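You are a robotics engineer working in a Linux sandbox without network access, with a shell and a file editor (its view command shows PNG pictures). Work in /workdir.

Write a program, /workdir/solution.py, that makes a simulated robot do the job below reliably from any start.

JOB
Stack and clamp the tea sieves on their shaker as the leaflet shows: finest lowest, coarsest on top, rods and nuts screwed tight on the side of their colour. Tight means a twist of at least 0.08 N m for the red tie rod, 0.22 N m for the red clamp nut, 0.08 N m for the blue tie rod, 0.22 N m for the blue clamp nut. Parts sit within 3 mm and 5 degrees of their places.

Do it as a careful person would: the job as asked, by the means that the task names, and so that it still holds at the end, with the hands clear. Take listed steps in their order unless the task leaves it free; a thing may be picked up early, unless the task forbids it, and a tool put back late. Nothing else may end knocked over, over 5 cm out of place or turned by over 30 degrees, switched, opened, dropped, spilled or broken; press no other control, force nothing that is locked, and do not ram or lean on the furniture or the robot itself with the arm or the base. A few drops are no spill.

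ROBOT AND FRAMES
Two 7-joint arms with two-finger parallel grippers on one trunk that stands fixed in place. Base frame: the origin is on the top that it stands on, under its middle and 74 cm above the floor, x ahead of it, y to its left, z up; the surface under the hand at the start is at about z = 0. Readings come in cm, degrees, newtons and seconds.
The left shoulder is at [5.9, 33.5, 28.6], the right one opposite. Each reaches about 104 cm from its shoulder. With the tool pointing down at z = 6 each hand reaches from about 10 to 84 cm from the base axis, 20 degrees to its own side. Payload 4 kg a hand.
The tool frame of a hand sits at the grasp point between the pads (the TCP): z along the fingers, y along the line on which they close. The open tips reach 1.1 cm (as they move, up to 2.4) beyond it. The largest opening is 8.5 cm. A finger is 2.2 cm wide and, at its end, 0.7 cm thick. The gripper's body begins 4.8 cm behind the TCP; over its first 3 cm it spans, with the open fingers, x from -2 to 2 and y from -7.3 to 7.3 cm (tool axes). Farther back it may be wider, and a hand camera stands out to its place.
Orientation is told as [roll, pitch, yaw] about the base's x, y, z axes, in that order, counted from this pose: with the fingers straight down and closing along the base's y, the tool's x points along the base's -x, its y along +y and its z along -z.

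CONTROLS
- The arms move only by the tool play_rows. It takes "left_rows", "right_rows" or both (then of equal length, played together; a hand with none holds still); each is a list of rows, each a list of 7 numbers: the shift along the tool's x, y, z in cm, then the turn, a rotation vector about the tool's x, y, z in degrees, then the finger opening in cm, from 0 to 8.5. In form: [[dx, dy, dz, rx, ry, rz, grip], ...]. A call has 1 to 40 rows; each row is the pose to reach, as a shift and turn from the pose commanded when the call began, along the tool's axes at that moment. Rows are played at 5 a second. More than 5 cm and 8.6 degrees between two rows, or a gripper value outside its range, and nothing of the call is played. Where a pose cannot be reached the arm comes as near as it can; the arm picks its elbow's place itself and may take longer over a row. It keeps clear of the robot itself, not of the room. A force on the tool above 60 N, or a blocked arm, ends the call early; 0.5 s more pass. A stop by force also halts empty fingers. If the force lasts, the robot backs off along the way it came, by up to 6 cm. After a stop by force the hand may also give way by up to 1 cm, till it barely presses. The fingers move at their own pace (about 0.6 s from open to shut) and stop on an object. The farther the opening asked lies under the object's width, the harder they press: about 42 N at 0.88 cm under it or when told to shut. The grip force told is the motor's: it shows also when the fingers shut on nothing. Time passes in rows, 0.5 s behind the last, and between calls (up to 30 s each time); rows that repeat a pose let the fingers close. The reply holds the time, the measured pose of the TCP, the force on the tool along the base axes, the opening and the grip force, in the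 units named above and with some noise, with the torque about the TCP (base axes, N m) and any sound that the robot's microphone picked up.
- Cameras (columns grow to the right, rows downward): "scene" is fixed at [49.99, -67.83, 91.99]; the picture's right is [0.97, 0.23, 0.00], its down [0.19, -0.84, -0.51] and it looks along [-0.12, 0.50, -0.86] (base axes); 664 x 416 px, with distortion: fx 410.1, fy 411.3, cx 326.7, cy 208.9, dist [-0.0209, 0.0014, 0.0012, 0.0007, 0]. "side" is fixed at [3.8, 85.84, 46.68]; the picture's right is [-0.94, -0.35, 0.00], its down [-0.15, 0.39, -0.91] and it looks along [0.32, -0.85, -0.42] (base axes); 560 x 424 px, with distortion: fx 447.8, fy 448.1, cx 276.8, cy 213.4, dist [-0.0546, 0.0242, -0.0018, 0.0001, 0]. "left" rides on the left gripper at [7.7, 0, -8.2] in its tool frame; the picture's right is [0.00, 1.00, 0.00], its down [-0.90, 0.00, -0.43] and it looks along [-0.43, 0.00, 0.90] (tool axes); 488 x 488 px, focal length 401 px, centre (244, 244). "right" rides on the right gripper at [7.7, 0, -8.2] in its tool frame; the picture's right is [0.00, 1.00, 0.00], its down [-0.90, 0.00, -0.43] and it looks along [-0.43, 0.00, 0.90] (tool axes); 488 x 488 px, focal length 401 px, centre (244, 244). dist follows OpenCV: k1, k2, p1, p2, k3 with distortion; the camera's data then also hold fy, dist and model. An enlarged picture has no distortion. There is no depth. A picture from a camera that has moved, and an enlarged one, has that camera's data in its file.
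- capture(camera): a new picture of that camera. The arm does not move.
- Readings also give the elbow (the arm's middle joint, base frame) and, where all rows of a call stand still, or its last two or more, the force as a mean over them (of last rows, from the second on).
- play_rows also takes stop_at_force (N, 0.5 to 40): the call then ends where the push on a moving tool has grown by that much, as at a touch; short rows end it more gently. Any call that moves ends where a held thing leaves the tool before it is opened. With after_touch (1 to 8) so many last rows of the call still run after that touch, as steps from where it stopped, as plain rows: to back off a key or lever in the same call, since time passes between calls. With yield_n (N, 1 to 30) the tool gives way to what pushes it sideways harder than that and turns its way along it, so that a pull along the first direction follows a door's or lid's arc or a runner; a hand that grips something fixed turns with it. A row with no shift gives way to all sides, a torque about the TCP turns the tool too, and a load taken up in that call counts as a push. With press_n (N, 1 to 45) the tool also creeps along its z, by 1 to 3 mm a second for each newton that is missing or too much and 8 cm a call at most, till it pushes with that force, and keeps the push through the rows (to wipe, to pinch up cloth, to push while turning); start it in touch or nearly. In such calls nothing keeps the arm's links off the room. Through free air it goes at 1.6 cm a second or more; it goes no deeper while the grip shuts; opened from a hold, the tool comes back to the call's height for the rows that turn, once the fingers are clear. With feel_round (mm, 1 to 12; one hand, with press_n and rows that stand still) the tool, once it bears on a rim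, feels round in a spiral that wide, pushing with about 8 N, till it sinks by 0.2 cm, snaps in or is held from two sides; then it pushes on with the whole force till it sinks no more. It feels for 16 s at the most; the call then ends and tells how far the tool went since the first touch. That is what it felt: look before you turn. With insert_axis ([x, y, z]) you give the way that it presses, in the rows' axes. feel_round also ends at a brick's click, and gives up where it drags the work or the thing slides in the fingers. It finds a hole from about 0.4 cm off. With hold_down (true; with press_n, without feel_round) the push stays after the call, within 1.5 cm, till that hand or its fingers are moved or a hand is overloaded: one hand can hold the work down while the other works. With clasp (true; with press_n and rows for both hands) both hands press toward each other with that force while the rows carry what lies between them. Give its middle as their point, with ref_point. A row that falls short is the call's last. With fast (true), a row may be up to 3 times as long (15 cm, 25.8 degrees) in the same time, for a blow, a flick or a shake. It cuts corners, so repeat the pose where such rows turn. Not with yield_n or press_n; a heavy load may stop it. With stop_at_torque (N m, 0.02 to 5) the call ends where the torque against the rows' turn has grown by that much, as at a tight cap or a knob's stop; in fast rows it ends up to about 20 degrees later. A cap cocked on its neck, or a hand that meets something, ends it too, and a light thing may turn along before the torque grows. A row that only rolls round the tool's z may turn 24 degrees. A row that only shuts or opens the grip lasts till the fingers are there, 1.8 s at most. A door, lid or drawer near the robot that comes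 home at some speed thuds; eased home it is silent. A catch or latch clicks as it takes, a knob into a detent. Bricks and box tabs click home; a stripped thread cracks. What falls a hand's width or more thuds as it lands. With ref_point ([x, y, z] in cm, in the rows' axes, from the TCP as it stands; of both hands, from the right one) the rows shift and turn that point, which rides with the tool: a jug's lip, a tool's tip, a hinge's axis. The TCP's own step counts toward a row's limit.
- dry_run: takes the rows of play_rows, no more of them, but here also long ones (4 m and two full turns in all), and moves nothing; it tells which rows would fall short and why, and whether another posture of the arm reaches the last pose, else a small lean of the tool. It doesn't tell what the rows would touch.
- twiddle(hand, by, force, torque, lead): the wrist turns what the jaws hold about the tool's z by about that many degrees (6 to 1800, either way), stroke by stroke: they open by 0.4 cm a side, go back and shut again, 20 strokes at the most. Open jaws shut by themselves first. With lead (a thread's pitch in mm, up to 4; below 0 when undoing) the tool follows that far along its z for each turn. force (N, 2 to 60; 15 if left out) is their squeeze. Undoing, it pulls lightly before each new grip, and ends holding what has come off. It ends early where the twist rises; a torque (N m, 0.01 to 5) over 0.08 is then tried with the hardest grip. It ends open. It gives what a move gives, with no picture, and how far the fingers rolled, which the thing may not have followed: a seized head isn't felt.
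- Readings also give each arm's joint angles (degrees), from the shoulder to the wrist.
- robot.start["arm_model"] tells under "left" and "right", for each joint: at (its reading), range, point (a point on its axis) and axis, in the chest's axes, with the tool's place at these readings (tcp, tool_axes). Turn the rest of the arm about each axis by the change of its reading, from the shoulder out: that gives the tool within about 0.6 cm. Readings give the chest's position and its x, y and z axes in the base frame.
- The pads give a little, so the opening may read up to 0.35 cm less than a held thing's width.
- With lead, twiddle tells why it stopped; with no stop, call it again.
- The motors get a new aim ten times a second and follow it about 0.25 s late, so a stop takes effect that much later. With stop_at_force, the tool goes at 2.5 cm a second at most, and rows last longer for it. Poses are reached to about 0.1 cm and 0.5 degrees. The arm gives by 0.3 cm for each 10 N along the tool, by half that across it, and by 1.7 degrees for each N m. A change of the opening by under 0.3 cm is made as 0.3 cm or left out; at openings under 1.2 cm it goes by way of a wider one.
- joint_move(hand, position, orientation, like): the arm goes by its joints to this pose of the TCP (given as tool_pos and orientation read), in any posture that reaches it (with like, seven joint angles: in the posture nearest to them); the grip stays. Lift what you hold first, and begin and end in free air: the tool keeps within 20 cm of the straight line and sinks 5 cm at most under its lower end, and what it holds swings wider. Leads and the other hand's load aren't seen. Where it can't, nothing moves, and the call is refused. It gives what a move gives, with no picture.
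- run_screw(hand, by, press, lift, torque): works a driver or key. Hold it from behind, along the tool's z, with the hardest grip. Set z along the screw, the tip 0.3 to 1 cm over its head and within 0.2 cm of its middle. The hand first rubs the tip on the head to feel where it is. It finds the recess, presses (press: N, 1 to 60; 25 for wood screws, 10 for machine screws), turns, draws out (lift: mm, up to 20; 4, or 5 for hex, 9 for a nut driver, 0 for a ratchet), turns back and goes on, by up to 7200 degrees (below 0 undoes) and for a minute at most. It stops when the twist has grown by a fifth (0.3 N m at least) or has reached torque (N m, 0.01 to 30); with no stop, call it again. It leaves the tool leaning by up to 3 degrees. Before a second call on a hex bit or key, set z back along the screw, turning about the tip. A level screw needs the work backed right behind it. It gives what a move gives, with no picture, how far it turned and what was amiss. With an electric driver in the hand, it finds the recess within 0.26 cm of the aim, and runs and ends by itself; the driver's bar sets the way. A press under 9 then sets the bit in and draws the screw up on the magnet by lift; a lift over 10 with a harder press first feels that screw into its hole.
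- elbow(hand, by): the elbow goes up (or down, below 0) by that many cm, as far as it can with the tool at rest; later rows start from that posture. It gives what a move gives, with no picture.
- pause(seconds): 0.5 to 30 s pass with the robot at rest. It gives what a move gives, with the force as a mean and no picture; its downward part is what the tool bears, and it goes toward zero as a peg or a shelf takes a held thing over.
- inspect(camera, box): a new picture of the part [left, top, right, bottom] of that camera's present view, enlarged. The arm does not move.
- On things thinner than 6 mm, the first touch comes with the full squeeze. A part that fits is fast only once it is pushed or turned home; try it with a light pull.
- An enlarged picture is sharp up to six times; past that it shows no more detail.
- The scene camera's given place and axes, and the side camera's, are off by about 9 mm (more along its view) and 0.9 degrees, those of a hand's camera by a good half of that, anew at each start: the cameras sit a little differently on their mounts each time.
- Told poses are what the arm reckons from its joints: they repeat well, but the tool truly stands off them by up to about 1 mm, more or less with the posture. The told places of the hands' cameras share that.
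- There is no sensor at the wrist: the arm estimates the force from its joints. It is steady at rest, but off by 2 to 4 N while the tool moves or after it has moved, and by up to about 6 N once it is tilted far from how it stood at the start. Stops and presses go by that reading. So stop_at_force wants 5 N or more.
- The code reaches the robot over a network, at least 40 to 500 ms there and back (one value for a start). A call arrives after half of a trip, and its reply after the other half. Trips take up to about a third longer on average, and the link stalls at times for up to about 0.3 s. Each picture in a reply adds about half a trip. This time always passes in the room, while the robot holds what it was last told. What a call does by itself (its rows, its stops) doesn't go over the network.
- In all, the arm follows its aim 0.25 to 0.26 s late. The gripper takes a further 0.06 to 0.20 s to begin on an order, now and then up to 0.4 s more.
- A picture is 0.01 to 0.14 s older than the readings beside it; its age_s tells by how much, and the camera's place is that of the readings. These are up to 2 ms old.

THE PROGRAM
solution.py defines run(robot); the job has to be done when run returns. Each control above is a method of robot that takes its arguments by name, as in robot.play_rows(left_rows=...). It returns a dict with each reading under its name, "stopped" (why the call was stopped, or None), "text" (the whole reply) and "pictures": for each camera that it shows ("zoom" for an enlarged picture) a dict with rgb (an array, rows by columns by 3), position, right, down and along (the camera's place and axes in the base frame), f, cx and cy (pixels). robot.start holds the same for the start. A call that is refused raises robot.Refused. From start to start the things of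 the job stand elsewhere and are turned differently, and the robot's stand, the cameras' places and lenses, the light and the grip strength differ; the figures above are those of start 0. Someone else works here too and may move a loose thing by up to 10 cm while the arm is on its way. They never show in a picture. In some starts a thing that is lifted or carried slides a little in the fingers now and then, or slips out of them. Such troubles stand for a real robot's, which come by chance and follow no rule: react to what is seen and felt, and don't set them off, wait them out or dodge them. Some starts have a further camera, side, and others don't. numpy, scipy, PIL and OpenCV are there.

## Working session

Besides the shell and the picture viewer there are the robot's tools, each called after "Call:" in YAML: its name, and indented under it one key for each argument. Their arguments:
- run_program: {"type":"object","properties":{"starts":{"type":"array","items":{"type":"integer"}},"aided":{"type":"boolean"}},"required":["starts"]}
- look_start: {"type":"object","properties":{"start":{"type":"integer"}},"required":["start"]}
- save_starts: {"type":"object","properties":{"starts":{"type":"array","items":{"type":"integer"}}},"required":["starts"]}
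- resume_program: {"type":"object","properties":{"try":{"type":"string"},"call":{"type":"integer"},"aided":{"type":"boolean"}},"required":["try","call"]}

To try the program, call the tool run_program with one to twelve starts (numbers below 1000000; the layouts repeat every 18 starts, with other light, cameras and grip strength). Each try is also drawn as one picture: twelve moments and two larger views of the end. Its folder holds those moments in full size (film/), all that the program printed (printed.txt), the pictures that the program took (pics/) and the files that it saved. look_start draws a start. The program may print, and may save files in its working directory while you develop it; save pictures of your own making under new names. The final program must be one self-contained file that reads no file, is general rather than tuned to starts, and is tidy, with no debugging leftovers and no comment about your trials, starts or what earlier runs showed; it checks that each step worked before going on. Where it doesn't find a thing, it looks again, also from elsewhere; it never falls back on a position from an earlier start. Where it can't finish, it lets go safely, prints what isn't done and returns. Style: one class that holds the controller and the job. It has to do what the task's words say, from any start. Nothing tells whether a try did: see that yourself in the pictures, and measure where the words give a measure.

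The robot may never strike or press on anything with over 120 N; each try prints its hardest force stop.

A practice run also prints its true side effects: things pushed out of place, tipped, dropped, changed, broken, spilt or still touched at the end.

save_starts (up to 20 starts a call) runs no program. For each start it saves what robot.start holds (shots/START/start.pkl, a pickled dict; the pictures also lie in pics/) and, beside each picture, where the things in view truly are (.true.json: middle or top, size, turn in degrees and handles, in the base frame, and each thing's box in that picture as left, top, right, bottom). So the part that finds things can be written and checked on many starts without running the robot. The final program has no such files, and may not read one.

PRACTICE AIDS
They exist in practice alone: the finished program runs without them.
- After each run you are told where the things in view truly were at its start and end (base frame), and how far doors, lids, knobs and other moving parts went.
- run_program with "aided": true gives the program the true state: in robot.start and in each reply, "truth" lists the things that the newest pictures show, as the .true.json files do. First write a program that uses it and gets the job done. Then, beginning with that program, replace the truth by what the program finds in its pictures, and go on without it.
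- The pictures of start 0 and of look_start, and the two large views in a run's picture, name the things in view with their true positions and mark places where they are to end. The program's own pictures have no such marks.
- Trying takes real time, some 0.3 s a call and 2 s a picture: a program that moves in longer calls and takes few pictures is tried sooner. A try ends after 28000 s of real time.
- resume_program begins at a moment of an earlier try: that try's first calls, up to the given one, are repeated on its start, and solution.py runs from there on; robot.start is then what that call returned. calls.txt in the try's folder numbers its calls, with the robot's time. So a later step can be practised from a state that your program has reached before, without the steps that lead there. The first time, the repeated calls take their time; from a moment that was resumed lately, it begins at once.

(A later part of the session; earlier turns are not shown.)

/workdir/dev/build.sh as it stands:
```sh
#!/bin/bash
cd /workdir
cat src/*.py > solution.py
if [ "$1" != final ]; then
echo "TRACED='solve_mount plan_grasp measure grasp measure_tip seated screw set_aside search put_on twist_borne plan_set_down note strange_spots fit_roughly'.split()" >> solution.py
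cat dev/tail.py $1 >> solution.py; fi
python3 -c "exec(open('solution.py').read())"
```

```bash
cd /workdir && cat src/70_look.py src/75_search.py; cat dev/tail.py dev/x_moves.py
```

```text
    # ------------------------------------------------------------------ looking

    def look(self, hand, point=None, half=None):
        """A picture from a hand at rest: the whole view, or so many cm round a point, enlarged."""
        self.call("pause", seconds=0.5)
        pos, rot = self.pose(hand)
        if point is None:
            picture = self.call("capture", camera=hand)["pictures"][hand]
        else:
            whole = self.make_view(hand, self.robot.start["pictures"][hand], 0.0)
            whole.tool_pos, whole.tool_rot = pos, rot
            self.mounted(whole, self.mount[hand])
            side = len(whole.rgb)
            depth = max((point - whole.eye) @ whole.axes[:, 2], 1.0)
            reach = int(np.clip(whole.lens[0, 0] * half / depth, side / 11, side / 2))
            middle = np.clip(self.project(whole, point), reach, side - reach).astype(int)
            box = np.r_[middle - reach, middle + reach].tolist()
            picture = self.call("inspect", camera=hand, box=box)["pictures"]["zoom"]
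        view = self.make_view(hand, picture, self.gap(hand))
        self.bias[hand] = self.bias[hand] + view.tool_pos - pos
        return view

    def look_at(self, hand, kind, pose, margin):
        """A picture that a part at this pose fills, but for a margin."""
        if kind in ("rod", "bar"):
            return self.look(hand)
        return self.look(hand, self.middle(kind, pose), 1.1 * KINDS[kind].radius + margin)

    def lookouts(self):
        """Takes the hands from one vantage point to the next, each time to somewhat different ones."""
        turn, farther = ((0, 0), (-12, 10), (-24, -5))[self.surveys % 3]
        self.surveys += 1
        for hand in sorted(HANDS, key=self.parked.get):
            self.grip[hand] = WIDE_OPEN
            for radius, azimuth, roll, lean in LOOKOUTS:
                self.travel(hand, *self.from_polar(hand, radius + farther, (azimuth + turn) * OUTWARD[hand],
                                                   45.5, roll * OUTWARD[hand], 0, lean, 0))
                yield hand

    def lookouts_over(self, place):
        """Takes a hand over a place and turns its camera to one side after another."""
        hand = min(HANDS, key=lambda hand: abs(self.apart(place, self.shoulder[hand]) - 40))
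        radius = np.clip(self.apart(place, self.shoulder[hand]), 22, 55)
        self.grip[hand] = WIDE_OPEN
        for roll in (0, 110, -110):
            self.travel(hand, *self.from_polar(hand, radius, self.azimuth(hand, place), 35, roll, 0, 0, 0))
            yield hand

    def calibrate(self, hand, middle, angle):
        """Measures how a camera sits on its hand, and the shaker, from views of the colour marks."""
        azimuth = self.azimuth(hand, middle)
        views = []
        for spread in (110, 70, 130):
            for roll, height, along in ((-1, 30, 4), (-1, 17, 0), (0, 17, 0), (1, 17, 0), (1, 30, -4),
                                        (0, 30, 0)):
                for tilt in range(0, 45, 3):
                    lean = self.turn(tilt * self.toward(azimuth - 90))
                    pos = middle + lean @ ((height - PLATE_Z) * UP + along * self.toward(angle))
                    rot = lean @ self.frame(azimuth + roll * spread)
                    if self.stretch(hand, pos, rot) < 68:
                        break
                self.travel(hand, pos, rot)
                views.append(self.look(hand))
            solved = self.solve_mount(views, middle, angle, self.mount[hand])
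            if solved.marks > 7 and solved.spread < 0.04:
                self.mount[hand], self.plate[hand] = solved.mount, (solved.middle, solved.angle)
                return
        raise RuntimeError(f"the {hand} camera cannot make out the shaker's colour marks")

    def measure(self, view, kind, pose, grounds, span):
        """The pose of a part near a given one: resting squarely on one of these heights, or leaning."""
        spin = 4 if kind == "bar" or self.tilt(pose.rot) > 20 else 0.01
        free = self.fit(view, kind, [(pose.pos, pose.rot)], span, (3, 3, 1, 8, 8, spin))
        if free.share < 0.55 and kind not in ("rod", "bar"):
            rough = self.fit_roughly(view, kind, self.postures(kind, self.middle(kind, pose)), span + 0.6)
            other = self.refine(view, kind, rough.pos, rough.rot, (3, 3, 1, 8, 8, 8))
            free = max(free, other, key=lambda found: found.share)
        tilt = self.tilt(free.rot) + 1e-9
        square = Bag(rot=self.turn(self.lean_of(free.rot[:, 2]) * (90 * round(tilt / 90) / tilt - 1)) @ free.rot)
        square.pos = self.middle(kind, free) - KINDS[kind].height / 2 * square.rot[:, 2]
        height = min(grounds, key=lambda ground: abs(ground - self.underside(kind, square)))
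        square.pos[2] += height - self.underside(kind, square)
        square = self.fit(view, kind, [(square.pos, square.rot)], 0.6, (3, 3, .06, .3, .3, spin))
        return square if square.share > 0.85 * free.share - 0.02 else free

    def locate(self, hand, part, span):
        """Measures a loose part closely; tells whether it is still there."""
        seen = part.seen
        view = self.look_at(hand, part.kind, seen, span + 0.5)
        grounds = [seen.ground] + [seen.ground + COLLAR] * (part.kind == "washer")
        found = self.measure(view, part.kind, seen, grounds, span)
        if found.share < 0.4:
            return False
        seen.pos, seen.rot = found.pos, found.rot
        return True

    def measure_load(self):
        """Measures how the load sits in the fingers; it can slide along the pads and turn on them."""
        part, upright = self.load, self.frame(0.0)
        view = self.look_at(part.hand, part.kind, self.load_pose(), 0.9)
        view.tool_pos, view.tool_rot = np.zeros(3), upright
        self.mounted(view, self.mount[part.hand])
        pos, rot = upright @ part.held.pos, upright @ part.held.rot
        spin = 1 if part.kind == "bar" else 0.01
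        found = self.fit(view, part.kind, [(pos, rot)], 0.3, (.5, .3, .2, 1, 3, spin))
        if found.share < max(0.5, 0.85 * part.held.share):
            waist = pos + KINDS[part.kind].waist * rot[:, 2]
            swings = [self.turn((0, pitch, 0)) for pitch in (0, -4, 4, -9, 9, -16, 16, -28, 28)]
            guesses = [(waist + swing @ (pos - waist) - drop * UP, swing @ rot)
                       for swing in swings for drop in (0, 0.6)]
            slid = self.fit(view, part.kind, guesses, 1.2, (1, .3, 1, 1, 8, spin), keep=5)
            found = max(found, slid, key=lambda pose: pose.share)
        if found.share > 0.25:
            part.held = Bag(pos=found.pos @ upright, rot=upright.T @ found.rot, share=found.share)
        return found.share > 0.25

    def load_pose(self):
        pos, rot = self.pose(self.load.hand)
        return Bag(pos=pos + rot @ self.load.held.pos, rot=rot @ self.load.held.rot)

    def measure_tip(self, hand, side, pos, rot):
        """A rod's tip as seen from straight above, by a hand that is about to come down at pos."""
        tip = np.r_[self.axis(hand, side)[:2], TIP_Z]
        over = np.r_[(tip - rot @ EYE)[:2], pos[2]]
        if not self.reaches(hand, over, rot):
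            return tip
        self.travel(hand, over, rot)
        found = self.fit(self.look(hand, tip, 1.2), "tip", [(tip, LEVEL)], 0.3, (1, 1, .1, .01, .01, .01))
        return found.pos if found.share > 0.4 and self.apart(found.pos, tip) < 0.35 else tip

    # ------------------------------------------------------------------ searching

    def painted(self, view, colour):
        """Which pixels of a view may belong to a part of this colour."""
        rgb = cv2.GaussianBlur(view.rgb, (0, 0), 1.0)
        tint, shine = self.tint(rgb), rgb.mean(-1)
        if colour in HUES:
            mask = self.coloured(tint, colour) > 0.4
        elif colour == "black":
            mask = (abs(tint) < 0.25) & (shine < np.median(shine))
        else:
            mask = abs(tint) < 0.5
        return mask & (self.bare_table(view) == 0)

    def silhouette(self, view, blocks, margin):
        """Which pixels of a view these blocks cover, each widened by a margin."""
        mask, round_it = np.zeros(view.rgb.shape[:2], np.uint8), self.toward(np.arange(10.0, 360.0, 20.0))
        for x, y, angle, long, wide, radius, top in blocks:
            rim = np.sign(round_it) * (long, wide, 0) + (radius + margin) * round_it
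            rim = rim @ self.turn(angle * UP).T + (x, y, 0)
            corners = np.concatenate([rim + height * UP for height in np.linspace(0, top + margin, 6)])
            corners = corners[(corners - view.eye) @ view.axes[:, 2] > 2]
            if len(corners):
                cv2.fillConvexPoly(mask, cv2.convexHull(np.int32(self.project(view, corners))), 1)
        return mask > 0

    def strange_spots(self, view, part):
        """The places at which a view shows a part's colour although nothing is known to be there."""
        known = [block for block in self.obstacles(part)
                 if part.colour == "steel" or block not in (self.board, self.shaker)]
        known += [Block(*self.axis(view.hand, side)[:2], 0, 0, 0, MARK_RADIUS, PLATE_Z) for side in (1, -1)]
        mask = self.painted(view, part.colour) & ~self.silhouette(view, known, 0.6)
        pixels = np.argwhere(mask)[:, ::-1]
        places = self.cast(view, pixels, 1.2)
        for block in self.grounds()[1:3]:
            higher = self.cast(view, pixels, block.top + 1.2)
            places = np.where(self.beside(higher, [block]) < 0, higher, places)
        kept = self.in_sight(view, places) & (self.room(places) > -2) & (self.apart(places, view.eye) < 55)
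        mask[mask] = kept
        labels = ndimage.label(ndimage.binary_dilation(mask, iterations=2))[0][mask]
        spots = []
        for label in np.unique(labels):
            blob = places[kept][labels == label]
            middle = (blob.min(0) + blob.max(0)) / 2
            area = len(blob) * (np.linalg.norm(middle - view.eye) / view.lens[0, 0]) ** 2
            if (8 if part.colour == "steel" else 1) < area < 12 * KINDS[part.kind].radius ** 2 + 60:
                spots.append(middle)
        return sorted(spots, key=lambda spot: self.apart(spot, view.tool_pos))[:6]

    def postures(self, kind, middle):
        """Poses with their middle at a place, spread over all the ways in which a part may lie."""
        if kind == "bar":
            rots = [self.turn(angle * UP) @ self.turn((0, tilt, 0))
                    for angle in range(0, 180, 8) for tilt in (0, -18, 18)]
        else:
            rots = [self.turn(tilt * self.toward(angle)) for tilt in np.linspace(0, 180, 9)
                    for angle in np.linspace(0, 360, 1 + int(15 * np.sin(np.radians(tilt))), endpoint=False)]
        return [(middle - KINDS[kind].height / 2 * rot[:, 2], rot) for rot in rots]

    def hunches(self, view, part):
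        """Places where a fallen part may lie, each with the poses that it may have there."""
        spots = self.strange_spots(view, part)
        upright = [pose for pose in (part.seen, self.seat(view.hand, part)) if pose]
        if part.kind != "rod":
            middles = [self.middle(part.kind, pose) for pose in upright]
            middles += [spot for spot in spots if np.linalg.norm(middles - spot, axis=1).min() > 1.5]
            return [(middle, self.postures(part.kind, middle)) for middle in middles]
        lying = []
        for foot, sleeve in permutations(spots, 2):
            if 7.5 < np.linalg.norm(sleeve - foot) < 12:
                rot = self.turn(self.lean_of((sleeve - foot) / np.linalg.norm(sleeve - foot)))
                lying.append(Bag(pos=(foot + sleeve) / 2 - 6.9 * rot[:, 2], rot=rot))
        return [(self.middle("rod", pose), [(pose.pos, pose.rot)]) for pose in upright + lying]

    def examine(self, hand, part, middle, guesses):
        """The pose of a fallen part in an enlarged picture; its share is 0 if it is something else."""
        extent = 9.0 if part.kind in ("rod", "bar") else KINDS[part.kind].radius
        span = 1 + 0.5 * KINDS[part.kind].radius
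        view = self.look(hand, middle, extent + span + 0.5)
        rough = self.fit_roughly(view, part.kind, guesses, span)
        found = self.measure(view, part.kind, rough, [self.ground_under(part, rough)], 0.3)
        covered = self.silhouette(view, self.bulk(part.kind, found), 0.0)
        twins = [other.seen.pos for other in self.parts if other.placed and other.size.radius == extent]
        if (self.underside(part.kind, found) < self.ground_under(part, found) - 1.5
                or any(np.linalg.norm(found.pos - twin) < 1 for twin in twins)
                or part.colour in HUES and (self.painted(view, part.colour) & covered).sum() < 500):
            found.share = 0.0
        return found

    def track_down(self, view, part):
        """Looks closely wherever a view hints at a part that has gone astray, and notes the best find."""
        finds = [self.examine(view.hand, part, middle, guesses) for middle, guesses in self.hunches(view, part)
                 if self.in_sight(view, middle, border=25)]
        best = max(finds, key=lambda found: found.share, default=None)
        if part.seen:
            self.forget(part.seen.pos)
        if best and best.share > 0.5:
            self.note(part, best)

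    def search(self, part):
        """Looks for a part: round the place where it was last, and then all over the table."""
        def sighted(view):
            self.take_stock([view])
            if part.astray:
                self.track_down(view, part)
            return part.seen and part.seen.score > (0.99 if part.astray else 0.5)

        for _ in range(4):
            if part.last_place is not None:
                if any(sighted(self.look(hand)) for hand in self.lookouts_over(part.last_place)):
                    return
            views = []
            for hand in self.lookouts():
                views.append(self.look(hand))
                if part.astray and sighted(views[-1]):
                    return
            self.learn_table(views)
            if part.seen and part.seen.score > 0.35:
                return
            part.astray = True
        raise LookupError(f"the {part.name} is nowhere to be seen")


import sys, pickle, time, traceback, zlib
np.set_printoptions(suppress=True, linewidth=250, precision=2, legacy="1.25" if np.__version__ >= "2" else False)
def brief(x, s):
    if isinstance(x, Bag):
        d = vars(x)
        if 'name' in d: return d['name']
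        if 'rgb' in d: return 'view#%s' % d.get('n')
        if 'pos' in d and 'rot' in d: return '<%s lean%s%s>' % (d['pos'], s.lean_of(d['rot'][:, 2])[:2].round(1), ' sh%.2f' % d['share'] if 'share' in d else '')
        return '<' + ' '.join('%s=%s' % (k, brief(v, s)) for k, v in d.items()) + '>'
    if isinstance(x, np.ndarray) and x.shape == (3, 3):
        h, l = s.heading_and_lean(x); return 'h%.0f t%.1f' % (h, np.linalg.norm(l))
    if isinstance(x, (float, np.floating)): return '%.2f' % x
    if isinstance(x, (list, tuple)): return '(' + ','.join(brief(v, s) for v in x[:4]) + ')'
    return str(x)
class Dev(SieveStacker):
    depth = 0; npic = 0; ncall = 0; joints_log = None
    def log(s, *a): print('%6.0f' % s.state['clock'], ' ' * s.depth + ' '.join(map(str, a)))
    def call(s, control, **k):
        s.ncall += 1; t0 = s.state['clock']; before = s.state.get(str(k.get('hand')) + '_joint angles')
        try:
            r = super().call(control, **k)
        except RuntimeError as e:
            s.log('!!', s.ncall, control, e, s.state['stopped'], [(s.state[h + '_tool_pos'], s.gap(h)) for h in HANDS if not s.parked[h]], s.state.get('sound')); raise
        h = k.get('hand') or next((h for h in HANDS if h + '_rows' in k), None)
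        extra = {a: b for a, b in r.items() if not a.startswith(('left', 'right', 'chest')) and not a.startswith(('stopped', 'stops so')) and a not in ('text', 'clock', 'pictures', 'truth')}
        if h and (r['stopped'] or extra or 'press_n' in k):
            s.log('*', s.ncall, control, h, s.pose(h)[0], 'F', r[h + '_wrist_force'], 'gap', s.gap(h), 'q7', r[h + '_joint angles'][6], (r['stopped'] or '').replace('the force on the tool changed by as much as was asked', 'ASKED')[:45 if 'as was asked' in (r['stopped'] or '') else 300], extra or '')
        for l in r['text'].split('\n'):
            if 'out of reach' in l: s.log('!', s.ncall, l, r[h + '_joint angles'], s.pose(h)[0])
        if h and s.joints_log: print(s.ncall, control[:5], h[0], r[h + '_joint angles'], s.pose(h)[0].round(0), file=s.joints_log)
        if control == 'joint_move': s.log('joint_move', h, before, '->', r[h + '_joint angles'], '%.1f s' % (r['clock'] - t0))
        if r.get('pictures'): s.pic = list(r['pictures'].values())[0]
        return r
    def look(s, hand, *a, **k):
        v = super().look(hand, *a, **k); v.n = s.npic; s.npic += 1
        f = sys._getframe(1); names = []
        while f: names.append(f.f_code.co_name); f = f.f_back
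        tag = next(n for n in names if n not in ('look_at', 'traced', '<genexpr>', '<listcomp>'))
        p = dict(s.pic, hand=hand, gap=v.gap, tag=tag, mount=s.mount[hand], plate=dict(s.plate), held=s.load and vars(s.load.held), call=s.ncall, args=a)
        p['rgb'] = cv2.imencode('.png', np.asarray(p['rgb']))[1]
        with open('views.pkl', 'ab') as o: pickle.dump(p, o)
        return v
    def take_stock(s, views):
        old = {p.name: p.seen.pos for p in s.loose() if p.seen}
        super().take_stock(views)
        s.log('stock', [v.n for v in views], ' '.join('%s:%s' % (p.name.replace(' ', '_'), '%s%.2f' % (p.seen.pos.round(1), p.seen.score) if p.seen else None) for i, p in enumerate(s.loose())
              if i == 0 or not p.seen or p.name not in old or s.apart(old[p.name], p.seen.pos) > 1))
    def measure_load(s):
        r = super().measure_load(); h = s.load.held
        s.log('held view#%d' % (s.npic - 1), r, h.pos, (np.degrees(h.rot[:2, 2])).round(1), 'sh%.2f' % h.share, 'gap', s.gap(s.load.hand), 'bias', s.bias[s.load.hand]); return r
    def line_up(s, target, heading, within):
        n = s.ncall; e0 = s.load_pose().pos - target.pos; super().line_up(target, heading, within); s.aim = target.pos
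        if within < .1: s.log('line_up', e0, '->', s.load_pose().pos - target.pos, 'tilt %.1f' % s.tilt(s.load_pose().rot), 'moves', (s.ncall - n) // 2)
    def lower(s, *a):
        r = super().lower(*a); s.log('lower', a, '%.2f' % r, 'off', (s.load_pose().pos - getattr(s, 'aim', 0))[:2], 'gap', s.gap(s.load.hand)); return r
    def install(s, part):
        with open('state_%d.pkl' % s.ncall, 'wb') as o: pickle.dump({k: v for k, v in vars(s).items() if k not in ('joints_log', 'robot', 'pic', 'sections', 'state', 'shaker', 'board', 'pegs')} | dict(blocks=[tuple(b) if b else None for b in [s.shaker, s.board] + s.pegs]), o)
        s.log('=====', part.name, 'call', s.ncall); super().install(part)
    def assemble(s):
        try: super().assemble()
        except Exception: traceback.print_exc(file=sys.stdout); raise
def _trace(name):
    inner = getattr(Dev, name)
    def traced(s, *a, **k):
        try: r = inner(s, *a, **k)
        except Exception as e:
            s.log(name, *[brief(x, s) for x in a], 'RAISED', e); raise
        s.log(name, *[brief(x, s) for x in a], '->', brief(r, s)); return r
    setattr(Dev, name, traced)
for _n in TRACED:
    if hasattr(Dev, _n): _trace(_n)
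def run(robot):
    real = sys.stdout; sys.stdout = open('log.txt', 'w', buffering=1)
    s = globals().get('Extra', Dev)(robot); s.joints_log = open('joints.txt', 'w', buffering=1)
    try: s.run()
    except Exception: traceback.print_exc(file=sys.stdout)
    s.log('end; calls', s.ncall, 'pictures', s.npic)
class Extra(Dev):
    def assemble(s):
        s.prepare()
        for part in s.parts:
            s.log('=====', part.name, 'call', s.ncall)
            try:
                if not part.seen: continue
                plan = s.plan_grasp(part); pos, rot = s.grasp_pose(part, plan.heading, plan.pitch); st = s.stations(part, pos, rot)
                s.grip[plan.hand] = part.size.opening
                s.travel(plan.hand, st[3], rot); s.go(plan.hand, [(st[2], rot)])
                if s.serves(plan.hand, part):
                    p = s.axis(plan.hand, part.side) + 23 * UP
                    s.travel(plan.hand, p, s.frame(s.azimuth(plan.hand, p)))
            except RuntimeError as e: s.log('Setback', e)
```

```bash
cd /workdir && sed -i "s/s.ncall); super().install(part)/s.ncall); return super().install(part)/" dev/tail.py && dev/build.sh dev/x_moves.py && cat src/50_fit.py
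```

```text
    # ------------------------------------------------------------------ pictures and outlines

    def make_view(self, hand, picture, gap):
        """A picture with the pose of the hand that took it."""
        left, _, right = np.linalg.svd(np.array([picture[k] for k in ("right", "down", "along")]).T
                                       @ EYE_AXES.T)
        rot = left @ right
        lens = np.array([[picture["f"], 0, picture["cx"] - 0.5],
                         [0, picture["f"], picture["cy"] - 0.5], [0, 0, 1]])
        view = Bag(hand=hand, rgb=np.asarray(picture["rgb"], np.float32), lens=lens, gap=gap,
                   tool_rot=rot, tool_pos=np.array(picture["position"], float) - rot @ EYE)
        return self.mounted(view, self.mount[hand])

    def mounted(self, view, mount):
        """Sets a view's camera pose from the shift and turn of the camera on its mount."""
        view.eye = view.tool_pos + view.tool_rot @ (EYE + mount[:3])
        view.axes = view.tool_rot @ self.turn(mount[3:]) @ EYE_AXES
        return view

    @staticmethod
    def project(view, points):
        rays = (points - view.eye) @ (view.axes @ view.lens.T)
        return rays[..., :2] / np.maximum(rays[..., 2:], 0.5)

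    @staticmethod
    def cast(view, pixels, height):
        """Where the rays through these pixels meet a level plane."""
        rays = np.c_[pixels, np.ones(len(pixels))] @ (view.axes @ np.linalg.inv(view.lens)).T
        return view.eye + rays * ((height - view.eye[2]) / rays[:, 2:])

    @staticmethod
    def read(image, pixels):
        """The image's values at pixels given as an array [.., n, 2]."""
        grid = pixels.reshape(-1, pixels.shape[-2], 2).astype(np.float32)
        values = [cv2.remap(image, grid[i:i + 30000], None, cv2.INTER_LINEAR)
                  for i in range(0, len(grid), 30000)]
        return np.concatenate(values).reshape(pixels.shape[:-1] + image.shape[2:])

    def in_sight(self, view, points, border=3):
        """Which points fall inside the picture and are not behind the fingers."""
        pixels = self.project(view, points)
        size = np.array(view.rgb.shape[1::-1])
        seen = np.all((pixels > border) & (pixels < size - 1 - border), axis=-1)
        eye = (view.eye - view.tool_pos) @ view.tool_rot
        rays = (points - view.eye) @ view.tool_rot + 1e-9
        half, tip = view.gap / 2 - 0.08, self.finger_reach(view.gap) + 0.08
        for wide, thick, end in ((1.2, 0.9, tip), (1.2, 1.6, tip - 0.5), (2.1, 3.6, tip - 3.8)):
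            for side in (-1, 1):
                a = (np.array([-wide, side * half, -6.0]) - eye) / rays
                b = (np.array([wide, side * (half + thick), end]) - eye) / rays
                enter, leave = np.minimum(a, b).max(-1), np.maximum(a, b).min(-1)
                seen &= ~((enter < leave) & (enter < 1) & (leave > 0))
        return seen

    def solid(self, kind, points):
        """Which points, in a part's own frame, lie inside its material."""
        x, y, z = np.moveaxis(points, -1, 0)
        if kind in SLABS:
            long, wide, thick, holes = SLABS[kind]
            inside = (abs(x) < long - .02) & (abs(y) < wide - .02) & (z > .02) & (z < thick - .02)
            for place, radius in holes:
                inside &= np.hypot(x - place, y) > radius + .02
            return inside
        if kind not in self.sections:
            grid = np.zeros((2000, 500), np.uint8)
            corners = np.round(np.array(SECTIONS[kind]) * 100 + (0, 50)).astype(np.int32)
            self.sections[kind] = cv2.erode(cv2.fillPoly(grid, [corners], 1), np.ones((5, 5))) > 0
        return self.sections[kind][np.clip(z * 100 + 50.5, 0, 1999).astype(int),
                                   np.minimum(np.hypot(x, y) * 100 + 0.5, 499).astype(int)]

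    def outline(self, view, kind, pos, rot):
        """Points and tangents, in the part's frame, of the edges that a view shows of a part."""
        eye = (view.eye - pos) @ rot
        rings, lines = [], []
        if kind in SLABS:
            long, wide, thick, holes = SLABS[kind]
            rings = [((place, 0, thick), radius) for place, radius in holes]
            corners = np.array([(long, wide), (-long, wide), (-long, -wide), (long, -wide)])
            lines = [(np.r_[corners[i - 1], z], np.r_[corners[i], z])
                     for i in range(4) for z in (0, thick)]
        else:
            section = SECTIONS[kind]
            rings = [((0, 0, z), radius) for radius, z in section if radius > 0]
            for (radius, z), (next_radius, next_z) in zip(section, section[1:]):
                if radius == next_radius and z > next_z + 0.5 and np.hypot(*eye[:2]) > radius + 2:
                    spread = np.degrees(np.arccos(radius / np.hypot(*eye[:2])))
                    for flank in radius * self.toward(self.bearing(eye) + np.r_[-spread, spread]):
                        lines.append((flank + z * UP, flank + next_z * UP))
        points, tangents = [], []
        for middle, radius in rings:
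            angles = np.linspace(0, 360, int(24 + 14 * radius), endpoint=False)
            points.append(middle + radius * self.toward(angles))
            tangents.append(self.toward(angles + 90))
        for start, end in lines:
            length = np.linalg.norm(end - start)
            points.append(np.linspace(start, end, int(3 + length / 0.35))[1:-1])
            tangents.append(np.tile((end - start) / length, (len(points[-1]), 1)))
        points, tangents = np.concatenate(points), np.concatenate(tangents)
        rays = (eye - points) / np.linalg.norm(eye - points, axis=1, keepdims=True)
        steps = np.linspace(0.2, 4.3 if kind == "rod" else 2.2, 40)[:, None, None] ** 2
        seen = ~self.solid(kind, points + steps * rays).any(0)
        seen &= self.in_sight(view, pos + points @ rot.T)
        return points[seen], tangents[seen]

    def draw(self, view, edges, pos, rot):
        """The pixels of a part's edge points and the edges' normals there."""
        points, tangents = edges
        pixels = self.project(view, pos + points @ rot.T)
        along = self.project(view, pos + (points + 0.01 * tangents) @ rot.T) - pixels
        along /= np.linalg.norm(along, axis=1, keepdims=True) + 1e-12
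        return pixels, along[:, ::-1] * (1, -1)

    @staticmethod
    def edge_field(rgb, blur):
        """Each pixel's edge direction, as cosine and sine of twice its angle, fading where flat."""
        shade = cv2.GaussianBlur(np.log(rgb + 25), (0, 0), blur)
        dx = cv2.Sobel(shade, cv2.CV_32F, 1, 0, scale=blur / 8)
        dy = cv2.Sobel(shade, cv2.CV_32F, 0, 1, scale=blur / 8)
        xx, yy, xy = (dx * dx).sum(2), (dy * dy).sum(2), (dx * dy).sum(2)
        near = cv2.GaussianBlur(xx + yy, (0, 0), 2 * blur)
        return np.dstack([xx - yy, 2 * xy]) / (0.5 * (xx + yy + near) + 0.035 ** 2)[..., None]

    def slide(self, view, kind, pos, rot, span):
        """Shifts a pose across the view, by up to span, to where its outline meets most edges."""
        edges = self.outline(view, kind, pos, rot)
        if len(edges[0]) < 12:
            return 0.0, pos
        middle = pos + rot @ edges[0].mean(0)
        scale = view.lens[0, 0] / max((middle - view.eye) @ view.axes[:, 2], 1.0)
        step = max(1, round(span * scale / 22))
        fields = vars(view).setdefault("fields", {})
        if step not in fields:
            fields[step] = self.edge_field(view.rgb, max(1.0, 0.8 * step))
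        pixels, normals = self.draw(view, edges, pos, rot)
        count = int(span * scale / step + 1)
        shifts = step * np.mgrid[-count:count + 1, -count:count + 1].reshape(2, -1).T
        wanted = np.c_[normals[:, 0] ** 2 - normals[:, 1] ** 2, 2 * normals.prod(1)]
        found = self.read(fields[step], shifts[:, None] + pixels)
        match = found.reshape(len(shifts), -1) @ wanted.ravel() / len(pixels)
        return match.max(), pos + view.axes[:, :2] @ shifts[match.argmax()] / scale

    def trace(self, view, pixels, normals, reach):
        """For each pixel the distance along its normal to the likeliest edge, and its strength."""
        if not hasattr(view, "shade"):
            view.shade = cv2.GaussianBlur(np.sqrt(view.rgb + 10), (0, 0), 0.9)
        steps = np.arange(-np.ceil(reach) - 2, np.ceil(reach) + 2.1, 0.5)
        across = pixels[:, None] + steps[:, None] * normals[:, None]
        along = (normals[:, ::-1] * (1, -1))[:, None]
        profile = sum(self.read(view.shade, across + k * along) for k in (-1.5, 0, 1.5)) / 3
        slope = np.linalg.norm(ndimage.gaussian_filter1d(profile, 1.2, axis=1, order=1), axis=2) * 2
        before, here, after = slope[:, 2:-4], slope[:, 3:-3], slope[:, 4:-2]
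        steps = steps[3:-3]
        merit = here / (here + 0.25) * np.exp(-0.7 * (steps / reach) ** 2)
        merit *= (here >= before) & (here > after)
        pick = np.arange(len(pixels)), merit.argmax(1)
        bend = np.minimum(before[pick] - 2 * here[pick] + after[pick], -1e-6)
        offsets = steps[pick[1]] + 0.25 * np.clip((before[pick] - after[pick]) / bend, -1, 1)
        return offsets, here[pick] * (merit[pick] > 0)

    def refine(self, view, kind, pos, rot, slack, about=None):
        """Pulls an outline onto the picture's edges.

        slack is how far the pose may stray from its first value (or from the place `about`): along
        x, y and z and round them. Returns the pose and the share of the outline that is borne out.
        """
        edges = self.outline(view, kind, pos, rot)
        if len(edges[0]) < 12:
            return Bag(pos=pos, rot=rot, share=0.0, size=0)
        pivot = edges[0].mean(0) * UP
        first_rot, first = rot, (pos if about is None else about) + rot @ pivot
        scale = view.lens[0, 0] / max((first - view.eye) @ view.axes[:, 2], 1.0)
        grain = max(0.7, 0.015 * scale)

        def posed(change):
            turned = self.turn(change[3:]) @ first_rot
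            return first + change[:3] - turned @ pivot, turned

        change = np.r_[pos + rot @ pivot - first, 0, 0, 0]
        stiffness = np.diag(1.0 / np.square(slack))
        for reach in grain * np.array([5, 4, 3, 3, 2, 2]):
            edges = self.outline(view, kind, *posed(change))
            if len(edges[0]) < 12:
                return Bag(pos=pos, rot=rot, share=0.0, size=0)
            pixels, normals = self.draw(view, edges, *posed(change))
            offsets, strength = self.trace(view, pixels, normals, reach)
            slopes = np.array([((self.draw(view, edges, *posed(change + nudge))[0] - pixels)
                                * normals).sum(1) for nudge in np.eye(6) * 0.01]).T * 100
            trust = strength ** 2 / (strength ** 2 + 0.1 ** 2)
            step = np.zeros(6)
            for _ in range(4):
                misses = offsets - slopes @ step
                weights = trust / (1 + (misses / (0.35 * reach)) ** 2) / (3 * grain) ** 2
                step = np.linalg.solve(slopes.T * weights @ slopes + stiffness,
                                       slopes.T @ (weights * offsets) - stiffness @ change)
            change += step
        pos, rot = posed(change)
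        return Bag(pos=pos, rot=rot, share=np.mean(trust * (abs(misses) < 1.2 * grain)), size=len(trust))

    def fits(self, view, kind, guesses, span, slack, keep):
        """The poses of a part that the most promising of several guessed poses lead to."""
        starts = [(*self.slide(view, kind, pos, rot, span), pos, rot) for pos, rot in guesses]
        for _, shifted, pos, rot in sorted(starts, key=lambda start: -start[0])[:keep]:
            if kind != "rod" and slack[2] < slack[0]:
                shifted = self.cast(view, self.project(view, shifted[None]), pos[2])[0]
            yield self.refine(view, kind, shifted, rot, slack, about=pos)

    def fit(self, view, kind, guesses, span, slack, keep=3):
        return max(self.fits(view, kind, guesses, span, slack, keep), key=lambda found: found.share)

    @staticmethod
    def shrunk(view, factor):
        """A coarser copy of a view."""
        side = int(len(view.rgb) * np.clip(factor, 0.1, 1))
        lens = view.lens.copy()
        lens[:2] = (lens[:2] + (0, 0, 0.5)) * side / len(view.rgb) - (0, 0, 0.5)
        return Bag(rgb=cv2.resize(view.rgb, (side, side), interpolation=cv2.INTER_AREA), lens=lens,
                   **{key: vars(view)[key] for key in ("gap", "tool_pos", "tool_rot", "eye", "axes")})

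    def fit_roughly(self, view, kind, guesses, span):
        """The best pose that very rough guesses lead to, on ever finer copies of the view."""
        scale = view.lens[0, 0] / np.linalg.norm(guesses[0][0] - view.eye)
        fineness = 7 if kind in ("rod", "bar") else 20 / KINDS[kind].radius
        for keep, kept in ((16, 6), (6, 3), (3, 1)):
            found = sorted(self.fits(self.shrunk(view, fineness / scale), kind, guesses, span,
                                     (4, 4, 2, 20, 20, 20), keep),
                           key=lambda pose: -pose.share * pose.size ** 0.4)
            guesses, span, fineness = [(pose.pos, pose.rot) for pose in found[:kept]], 0.2, 2.2 * fineness
        return found[0]

    def solve_mount(self, views, middle, angle, mount):
        """The camera's mount and the shaker's place that best explain the colour marks seen."""
        sightings = []
        for view in views:
            for side in (1, -1):
                stud = middle + side * STUD_REACH * self.toward(angle)
                found = self.fit(view, "mark", [(stud, LEVEL)], 1.6, (5, 5, 1, .01, .01, .01))
                edges = self.outline(view, "mark", found.pos, LEVEL)
                if found.share > 0.6 and len(edges[0]) > 30:
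                    pixels, normals = self.draw(view, edges, found.pos, LEVEL)
                    offsets, _ = self.trace(view, pixels, normals, 1.5)
                    sightings.append((view, side, pixels + offsets[:, None] * normals))

        def misses(values):
            result = [values[:6] * 0.02]
            for view, side, pixels in sightings:
                stud = np.r_[values[6:8], PLATE_Z] + side * STUD_REACH * self.toward(values[8])
                rim = self.cast(self.mounted(view, values[:6]), pixels, PLATE_Z)
                result.append(np.linalg.norm(rim - stud, axis=1) - values[9])
            return np.concatenate(result)

        best = least_squares(misses, np.r_[mount, middle[:2], angle, MARK_RADIUS],
                             loss="soft_l1", f_scale=0.05)
        best = least_squares(misses, best.x, loss="cauchy", f_scale=0.04)
        agreeing = np.sum(abs(best.fun[6:]) < 0.08) / 47
        return Bag(mount=best.x[:6], middle=np.r_[best.x[6:8], PLATE_Z], angle=best.x[8],
                   marks=agreeing, spread=np.median(abs(best.fun)))

    @staticmethod
    def finger_reach(gap):
        """How far the finger tips stand beyond the TCP at an opening."""
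        return 2.4 - 5.715 + np.sqrt(5.715 ** 2 - (gap / 2 - 0.55) ** 2)
```

```bash
cd /workdir && cat src/60_find.py
```

```text
    # ------------------------------------------------------------------ finding things

    @staticmethod
    def tint(rgb):
        """Colours as complex numbers: the angle is the hue and the length the saturation."""
        return rgb @ np.exp(2j * np.pi * np.arange(3) / 3) / (rgb.max(-1) + 12)

    def coloured(self, tint, colour, faint=0.2, full=0.35):
        """How well tints match a colour, from 0 to 1."""
        hue, spread = HUES[colour]
        stray = self.wrap(np.angle(tint, deg=True) - hue) / spread
        return self.ramp(abs(tint), faint, full) * np.exp(-0.5 * stray ** 2)

    @staticmethod
    def bare_table(view):
        """Which pixels of a view show the green table top."""
        if not hasattr(view, "table"):
            red, green, blue = cv2.split(np.log(cv2.GaussianBlur(view.rgb, (0, 0), 1.2) + 8))
            greenness = green - 0.4 * red - 0.6 * blue
            likely = (green > red + 0.1) & (green > blue) & (green < blue + 0.4)
            usual = np.median(greenness[likely]) if likely.any() else 1.0
            view.table = np.float32((greenness > 0.5 * usual) & (greenness < 1.9 * usual)
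                                    & (green > red + 0.02) & (green > blue - 0.08))
        return view.table

    def flatten(self, view, ground, height):
        """A view redrawn to scale on a level plane at a height, as far as it lies over a block."""
        middle = self.cast(view, [np.array(view.rgb.shape[1::-1]) / 2], height)[0]
        distance = np.linalg.norm(middle - view.eye)
        extent = np.hypot(ground.long, ground.wide) + ground.radius + 9
        low = np.maximum(middle[:2] - 0.85 * distance, np.array(ground[:2]) - extent)
        high = np.minimum(middle[:2] + 0.85 * distance, np.array(ground[:2]) + extent)
        if min(high - low) < 4 or view.eye[2] < height + 5 or distance > 120:
            return None
        to_rays = np.c_[LEVEL[:, :2] / PLAN_SCALE, np.r_[low, height] - view.eye]
        blur = max(0.2, 0.4 * view.lens[0, 0] / distance / PLAN_SCALE)
        rgb = cv2.warpPerspective(
            cv2.GaussianBlur(view.rgb, (0, 0), blur), view.lens @ view.axes.T @ to_rays,
            tuple(int(side) for side in (high - low) * PLAN_SCALE),
            flags=cv2.INTER_LINEAR | cv2.WARP_INVERSE_MAP)
        return Bag(rgb=rgb, low=low, edges=self.edge_field(rgb, 0.9))

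    @staticmethod
    def rings(plan, radius):
        """For each pixel of a plan, how well a circle of this radius round it lies on edges."""
        reach = int(radius * PLAN_SCALE) + 3
        y, x = np.mgrid[-reach:reach + 1, -reach:reach + 1]
        band = np.exp(-0.5 * ((np.hypot(x, y) - radius * PLAN_SCALE) / 0.7) ** 2)
        band, twice = band / band.sum(), 2 * np.arctan2(y, x)
        return (cv2.filter2D(plan.edges[..., 0], -1, band * np.cos(twice))
                + cv2.filter2D(plan.edges[..., 1], -1, band * np.sin(twice)))

    @staticmethod
    def peaks(plan, scores, least, height):
        """The places of a plan's best local maxima, given at a height."""
        scores = np.float32(scores)
        rows, columns = np.nonzero((scores == cv2.dilate(scores, np.ones((17, 17)))) & (scores > least))
        best = np.argsort(-scores[rows, columns])[:14]
        return [np.r_[plan.low + np.r_[columns[i], rows[i]] / PLAN_SCALE, height] for i in best]

    def find_shaker(self, views):
        """The shaker's middle and the direction of its red stud: a ring between two colour marks."""
        best = Bag(score=0.1, middle=None, angle=None)
        angles = np.arange(0.0, 360.0, 2.0)
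        marks = STUD_REACH * self.toward(angles)[:, None] + 1.25 * self.toward(angles[::12])
        for view in views:
            plan = self.flatten(view, TABLE, PLATE_Z + 0.5)
            scores = np.minimum(self.rings(plan, 4.3), self.rings(plan, 3.7))
            for middle in self.peaks(plan, scores, 0.25, PLATE_Z):
                tints = self.tint(self.read(view.rgb, self.project(view, middle + marks)))
                score = (self.coloured(tints, "red", 0.05, 0.3).mean(1)
                         * np.roll(self.coloured(tints, "blue", 0.05, 0.3).mean(1), len(angles) // 2))
                if score.max() > best.score:
                    best = Bag(score=score.max(), middle=middle, angle=angles[score.argmax()])
        return best.middle, best.angle

    @staticmethod
    def map_cells(height):
        cells = np.moveaxis(np.indices(MAP_SHAPE), 0, -1) * CELL + MAP_CORNER
        return np.dstack([cells, np.full(MAP_SHAPE, height)])

    def table_map(self, views, height):
        """The cells of the map through which, at a height, some view sees the bare table."""
        cells = self.map_cells(height)
        green = np.max([self.read(self.bare_table(view), self.project(view, cells))
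                        for view in views], axis=0) > 0.5
        return ndimage.binary_propagation(CELL * ndimage.distance_transform_edt(green) > 4, mask=green)

    def find_board(self, views):
        """The peg board's pose: a slab of its size with the bare table round it."""
        long, wide, thick, _ = SLABS["board"]
        bare = np.float32(self.table_map(views, thick))
        cells = self.map_cells(0.0)
        patch = np.moveaxis(np.indices((65, 65)) - 32, 0, -1) * CELL
        away = self.beside(cells, [self.shaker])[..., 0] > wide - 1
        guesses = []
        for angle in range(0, 180, 3):
            edge = self.beside(patch, [Block(0, 0, angle, long, wide, 0, 0)])[..., 0]
            outside, inside = (edge > 0.2) & (edge < 1.7), (edge < 0) * np.exp(edge / 2)
            scores = cv2.filter2D(bare, -1, outside / outside.sum() - inside / inside.sum()) * away
            guesses.append((scores.max(), angle, cells.reshape(-1, 3)[scores.argmax()]))
        score, angle, pos = max(guesses)
        if score < 0.55:
            return None
        rot = self.turn(angle * UP)
        view = max(views, key=lambda view: len(self.outline(view, "board", pos, rot)[0]))
        return self.fit(view, "board", [(pos, rot)], 0.5, (.5, .5, .02, .01, .01, 3))

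    def map_clutter(self, known, least):
        """Notes each cell's distance from all that is not bare table, not known and not smaller."""
        strange = ~self.bare
        strange[strange] = self.beside(self.map_cells(0.0)[strange], known).min(-1) > 2.5
        cores = CELL * ndimage.distance_transform_edt(strange) > least
        self.rooms = CELL * (ndimage.distance_transform_edt(~cores)
                             - ndimage.distance_transform_edt(cores)) - least

    def room(self, points):
        """The level distance of points from the clutter and from the table's edges."""
        cells = np.clip(np.round((points[..., :2] - MAP_CORNER) / CELL), 0, np.subtract(MAP_SHAPE, 1))
        return self.rooms[cells[..., 0].astype(int), cells[..., 1].astype(int)]

    def suspects(self, view, kind, ground):
        """Poses at which a view hints at a part of this kind lying on a block."""
        base = ground.top + (COLLAR if kind == "washer" and ground is self.board else 0)
        radius, height = KINDS[kind].ring
        plan = self.flatten(view, ground, base + height)
        if plan is None:
            return []
        if kind in ("rod", "nut"):
            cells = np.dstack(np.indices(plan.rgb.shape[:2])[::-1]) / PLAN_SCALE + plan.low
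            sleeves = self.project(view, np.dstack([cells, np.full(cells.shape[:2], base + 12)]))
            places, tints = [], self.tint(plan.rgb)
            for colour in ("red", "blue"):
                paint = self.coloured(tints, colour)
                scores = cv2.GaussianBlur(paint, (0, 0), 0.65 * radius * PLAN_SCALE)
                if kind == "rod":
                    sleeve = self.read(self.coloured(self.tint(view.rgb), colour), sleeves)
                    scores = np.sqrt(scores * cv2.GaussianBlur(sleeve, (0, 0), 0.5 * PLAN_SCALE))
                places += self.peaks(plan, scores - cv2.blur(paint, (65, 65)), 0.25, base)
        else:
            places = self.peaks(plan, self.rings(plan, radius), 0.3, base)
        places = [place for place in places if self.beside(place, [ground])[0] < 0]
        if kind != "bar":
            return [(place, LEVEL) for place in places]
        holes, angles, poses = self.rings(plan, 0.5), np.arange(0.0, 360.0), []
        for place in places:
            ends = ((place + STUD_REACH * self.toward(angles))[:, :2] - plan.low) * PLAN_SCALE
            scores = self.read(holes, ends).reshape(2, -1).sum(0)
            if scores.max() > 0.5:
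                poses.append((place, self.turn(angles[scores.argmax()] * UP)))
        return poses

    def circle(self, pose, radius, height):
        """Points of a circle round a part's axis."""
        return pose.pos + (radius * self.toward(np.arange(0.0, 360.0, 10.0)) + height * UP) @ pose.rot.T

    def exposed(self, view, kind, pose):
        """The share of a part's telltale ring that nothing fixed hides from a view."""
        ring = self.circle(pose, *KINDS[kind].ring)[::3]
        rays = ring + np.linspace(0.05, 0.9, 25)[:, None, None] ** 2 * (view.eye - ring)
        clear = self.clearance(rays, self.fixtures()).min((0, 2)) > 0
        return np.mean(clear & self.in_sight(view, ring))

    def resemblance(self, view, kind, pose):
        """How well the colours at a pose suit a part of this kind, for each colour that it comes in."""
        def zone(radius, height):
            points = self.circle(pose, radius, height)
            seen = self.in_sight(view, points)
            rgb = self.read(view.rgb, self.project(view, points[seen] if seen.any() else points))
            tints = self.tint(rgb)
            return np.median(tints.real) + 1j * np.median(tints.imag), rgb.mean(1) + 5

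        if kind in ("sieve", "lid"):
            rim, (inside, shine) = zone(3.69, 2.5)[0], zone(2.2, 1.0)
            knob = self.ramp(np.median(zone(0.4, 2.7)[1]) / np.percentile(shine, 75), 0.8, 0.55)
            steel = self.ramp(abs(inside), 0.55, 0.4)
            if kind == "lid":
                return {"steel": steel * knob}
            painted = self.ramp(abs(rim - inside), 0.07, 0.17)
            scores = {colour: steel * painted * self.coloured(rim, colour, 0.08, 0.2)
                      for colour in HUES if colour != "brass"}
            return {**scores, "steel": (steel - max(scores.values())) * (1 - 0.7 * knob)}
        if kind == "rod":
            sleeve, foot = zone(0.6, 13.0)[0], zone(1.0, 2.5)[0]
            return {colour: self.coloured(sleeve, colour) * self.coloured(foot, colour, 0.1, 0.25)
                    for colour in ("red", "blue")}
        if kind == "nut":
            top, shine = zone(1.15, 1.6)
            hole = min(zone(radius, 1.6)[1].min() for radius in (0.1, 0.4, 0.7)) / np.median(shine)
            return {colour: self.coloured(top, colour) * self.ramp(hole, 0.9, 0.4)
                    for colour in ("red", "blue")}
        if kind == "washer":
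            top, shine = zone(0.9, 0.4)
            return {"brass": max(self.coloured(top, "brass"), self.ramp(np.median(shine), 215, 245))}
        if kind == "buffer":
            top, shine = zone(0.82, 1.2)
            dark = np.median(shine) / np.percentile(zone(2.2, 0.0)[1], 75)
            return {"black": self.ramp(abs(top), 0.28, 0.15) * self.ramp(dark, 1.15, 0.85)}
        return {"steel": self.ramp(abs(zone(1.45, 1.2)[0]), 0.55, 0.4)}

    def spot(self, view, kinds):
        """Everything in a view that may be a loose part of these kinds, with a score up to 1."""
        sightings = []
        for ground in self.grounds():
            for kind in kinds:
                for pos, rot in self.suspects(view, kind, ground):
                    pose, credit = Bag(pos=pos, rot=rot), 1.0
                    if ground is TABLE:
                        around = self.project(view, self.circle(pose, KINDS[kind].radius + 1.2, 0.5))
                        credit = self.ramp(self.read(self.bare_table(view), around).mean(), 0.1, 0.3)
                        credit *= self.room(pos) > 0
                    elif ground is not self.board:
                        axes = [self.axis(HANDS[0], side) for side in (-1, 0, 1)]
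                        credit = self.apart(axes, pos).min() > 1.5
                    if (self.clearance(pos + 0.6 * UP, self.fixtures()).min() < 0
                            or credit * max(self.resemblance(view, kind, pose).values()) < 0.1
                            or self.exposed(view, kind, pose) < 0.55):
                        continue
                    pose = self.fit(view, kind, [(pos, rot)], 0.5, (1, 1, .2, 1, 1, 3 if kind == "bar" else .01))
                    credit *= self.ramp(pose.share, *((0.0, 0.5) if kind == "nut" else (0.25, 0.65)))
                    sightings += [Bag(kind=kind, colour=colour, score=credit * score, ground=ground.top,
                                      pos=pose.pos, rot=pose.rot)
                                  for colour, score in self.resemblance(view, kind, pose).items()
                                  if credit * score > 0.1]
        return sightings

    def take_stock(self, views):
        """Renews what is known of the loose parts, as far as these views show the table."""
        def same(a, b):
            return (a.kind, a.colour) == (b.kind, b.colour) and self.apart(a.pos, b.pos) < 1.5

        def witnesses(thing):
            return sum(self.exposed(view, thing.kind, thing) == 1
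                       and self.apart(thing.pos, view.eye) < view.eye[2] - thing.pos[2]
                       and self.in_sight(view, thing.pos + KINDS[thing.kind].waist * UP)
                       for view in views)

        kinds = sorted({part.kind for part in self.loose()})
        sightings = [sighting for view in views for sighting in self.spot(view, kinds)]
        things = []
        for best in sorted(sightings, key=lambda sighting: -sighting.score):
            if not any(same(best, thing) for thing in things):
                scores = [other.score for other in sightings if same(best, other)]
                thing = Bag(**vars(best))
                thing.score = sum(scores) / (max(len(scores), witnesses(best)) + 0.2)
                things.append(thing)
        self.things = things + [old for old in self.things if old.kind in kinds and not witnesses(old)
                                and not any(same(old, new) and new.score > old.score for new in things)]
        self.assign()

    def assign(self):
        """Gives each loose part the sighting that suits it best; one place serves one part only."""
        def overlap(weaker, stronger):
            reach = max(KINDS[weaker.kind].radius, KINDS[stronger.kind].radius) + 0.3
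            return self.apart(weaker.pos, stronger.pos) < (reach if weaker.score < 0.6 else 1.5)

        parts, places = self.loose(), []
        scores, choices = np.zeros((len(parts), len(self.things) + len(parts))), {}
        for thing in sorted(self.things, key=lambda thing: -thing.score):
            place = next((i for i, other in enumerate(places) if overlap(thing, other)), len(places))
            if place == len(places):
                places.append(thing)
            for row, part in enumerate(parts):
                if ((part.kind, part.colour) == (thing.kind, thing.colour) and thing.score > 0.2
                        and (row, place) not in choices):
                    choices[row, place] = thing
                    moved = self.apart(part.seen.pos, thing.pos) if part.seen else np.inf
                    scores[row, place] = thing.score + 0.1 * np.exp(-moved / 15)
        for row, place in zip(*linear_sum_assignment(-scores)):
            parts[row].seen = choices.get((row, place))

    # ------------------------------------------------------------------ what is known of the table

    def loose(self):
        return [part for part in self.parts if not part.placed and part is not self.load]

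    def axis(self, hand, side):
        """The shaker's middle (side 0) or one of its studs, as this hand has measured it."""
        middle, angle = self.plate[hand]
        return middle + side * STUD_REACH * self.toward(angle)

    def seat(self, hand, part):
        """The pose at which a part is to rest, as far as it has been screwed on."""
        sunk = min(part.turned, 2250) / 360 * PITCH / 10
        return Bag(pos=np.r_[self.axis(hand, part.side)[:2], part.rest - sunk],
                   rot=self.turn(self.plate[hand][1] * UP))

    @staticmethod
    def middle(kind, pose):
        return pose.pos + KINDS[kind].height / 2 * pose.rot[:, 2]

    @staticmethod
    def underside(kind, pose):
        """The height of a part's lowest point."""
        if kind in SLABS:
            return pose.pos[2] - abs(pose.rot[2, :2]) @ SLABS[kind][:2]
        return pose.pos[2] + min(height * pose.rot[2, 2] - radius * np.hypot(*pose.rot[:2, 2])
                                 for radius, height in SECTIONS[kind])

    def bulk(self, kind, pose):
        """A part as blocks."""
        size, slant = KINDS[kind], np.hypot(*pose.rot[:2, 2])
        if kind in TIERS and self.tilt(pose.rot) < 8:
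            return [Block(*pose.pos[:2], 0, 0, 0, radius, pose.pos[2] + height)
                    for radius, height in TIERS[kind]]
        middle = self.middle(kind, pose)
        top = middle[2] + size.height / 2 * abs(pose.rot[2, 2]) + size.radius * slant
        if kind == "bar":
            return [Block(*middle[:2], self.bearing(pose.rot[:, 0]), *SLABS["bar"][:2], 0, top)]
        return [Block(*middle[:2], self.bearing(pose.rot[:, 2]), size.height / 2 * slant, 0, size.radius, top)]

    def ground_under(self, part, pose):
        """The height of the surface under the middle of a part at a pose."""
        middle, blocks = self.middle(part.kind, pose), self.fixtures()
        return max([0.0] + [block.top for block, distance in zip(blocks, self.beside(middle, blocks))
                            if distance < 0 and block.top < middle[2]])

    def note(self, part, pose):
        """Records where a part lies, in place of any other sighting there."""
        self.forget(pose.pos)
        part.seen = Bag(kind=part.kind, colour=part.colour, score=1.0, pos=pose.pos, rot=pose.rot,
                        ground=self.ground_under(part, pose))
        self.things.append(part.seen)
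        self.assign()

    def forget(self, place):
        """Drops the sightings at a place."""
        self.things = [thing for thing in self.things if self.apart(thing.pos, place) > 1.5]
        self.assign()

    def grounds(self):
        """The surfaces on which a loose part may lie."""
        tops = [self.bulk(part.kind, part.seen)[0] for part in self.parts
                if part.placed and part.kind == "bar"]
        return [block for block in (TABLE, self.board, self.shaker) if block] + tops

    def fixtures(self):
        """The robot's own mounts, the shaker, the board and the parts that are in place."""
        blocks = TRUNK + [Block(*self.shoulder[hand][:2], 0, 0, 0, 5.2, 99) for hand in HANDS]
        blocks += [block for block in (self.board, self.shaker) if block]
        return blocks + [block for part in self.parts if part.placed
                         for block in self.bulk(part.kind, part.seen)]

    def obstacles(self, but=None):
        """Every known thing as blocks, leaving out one loose part."""
        return self.fixtures() + self.pegs + [
            block for part in self.loose() if part.seen and part is not but
            for block in self.bulk(part.kind, part.seen)]

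    def learn_table(self, views):
        """Finds the board, the loose parts and the clutter in the views of a survey."""
        board = self.find_board(views)
        if board:
            long, wide, thick, _ = SLABS["board"]
            self.board = Block(*board.pos[:2], self.bearing(board.rot[:, 0]), long, wide, 0, thick)
            self.pegs = [Block(*peg[:2], 0, 0, 0, 0.4, thick + 1.2)
                         for peg in board.pos + PEGS @ board.rot.T]
        self.bare |= self.table_map(views, 0.0)
        self.map_clutter(self.fixtures(), 5.0)
        self.take_stock(views)
        self.map_clutter(self.obstacles(), 1.0)
```

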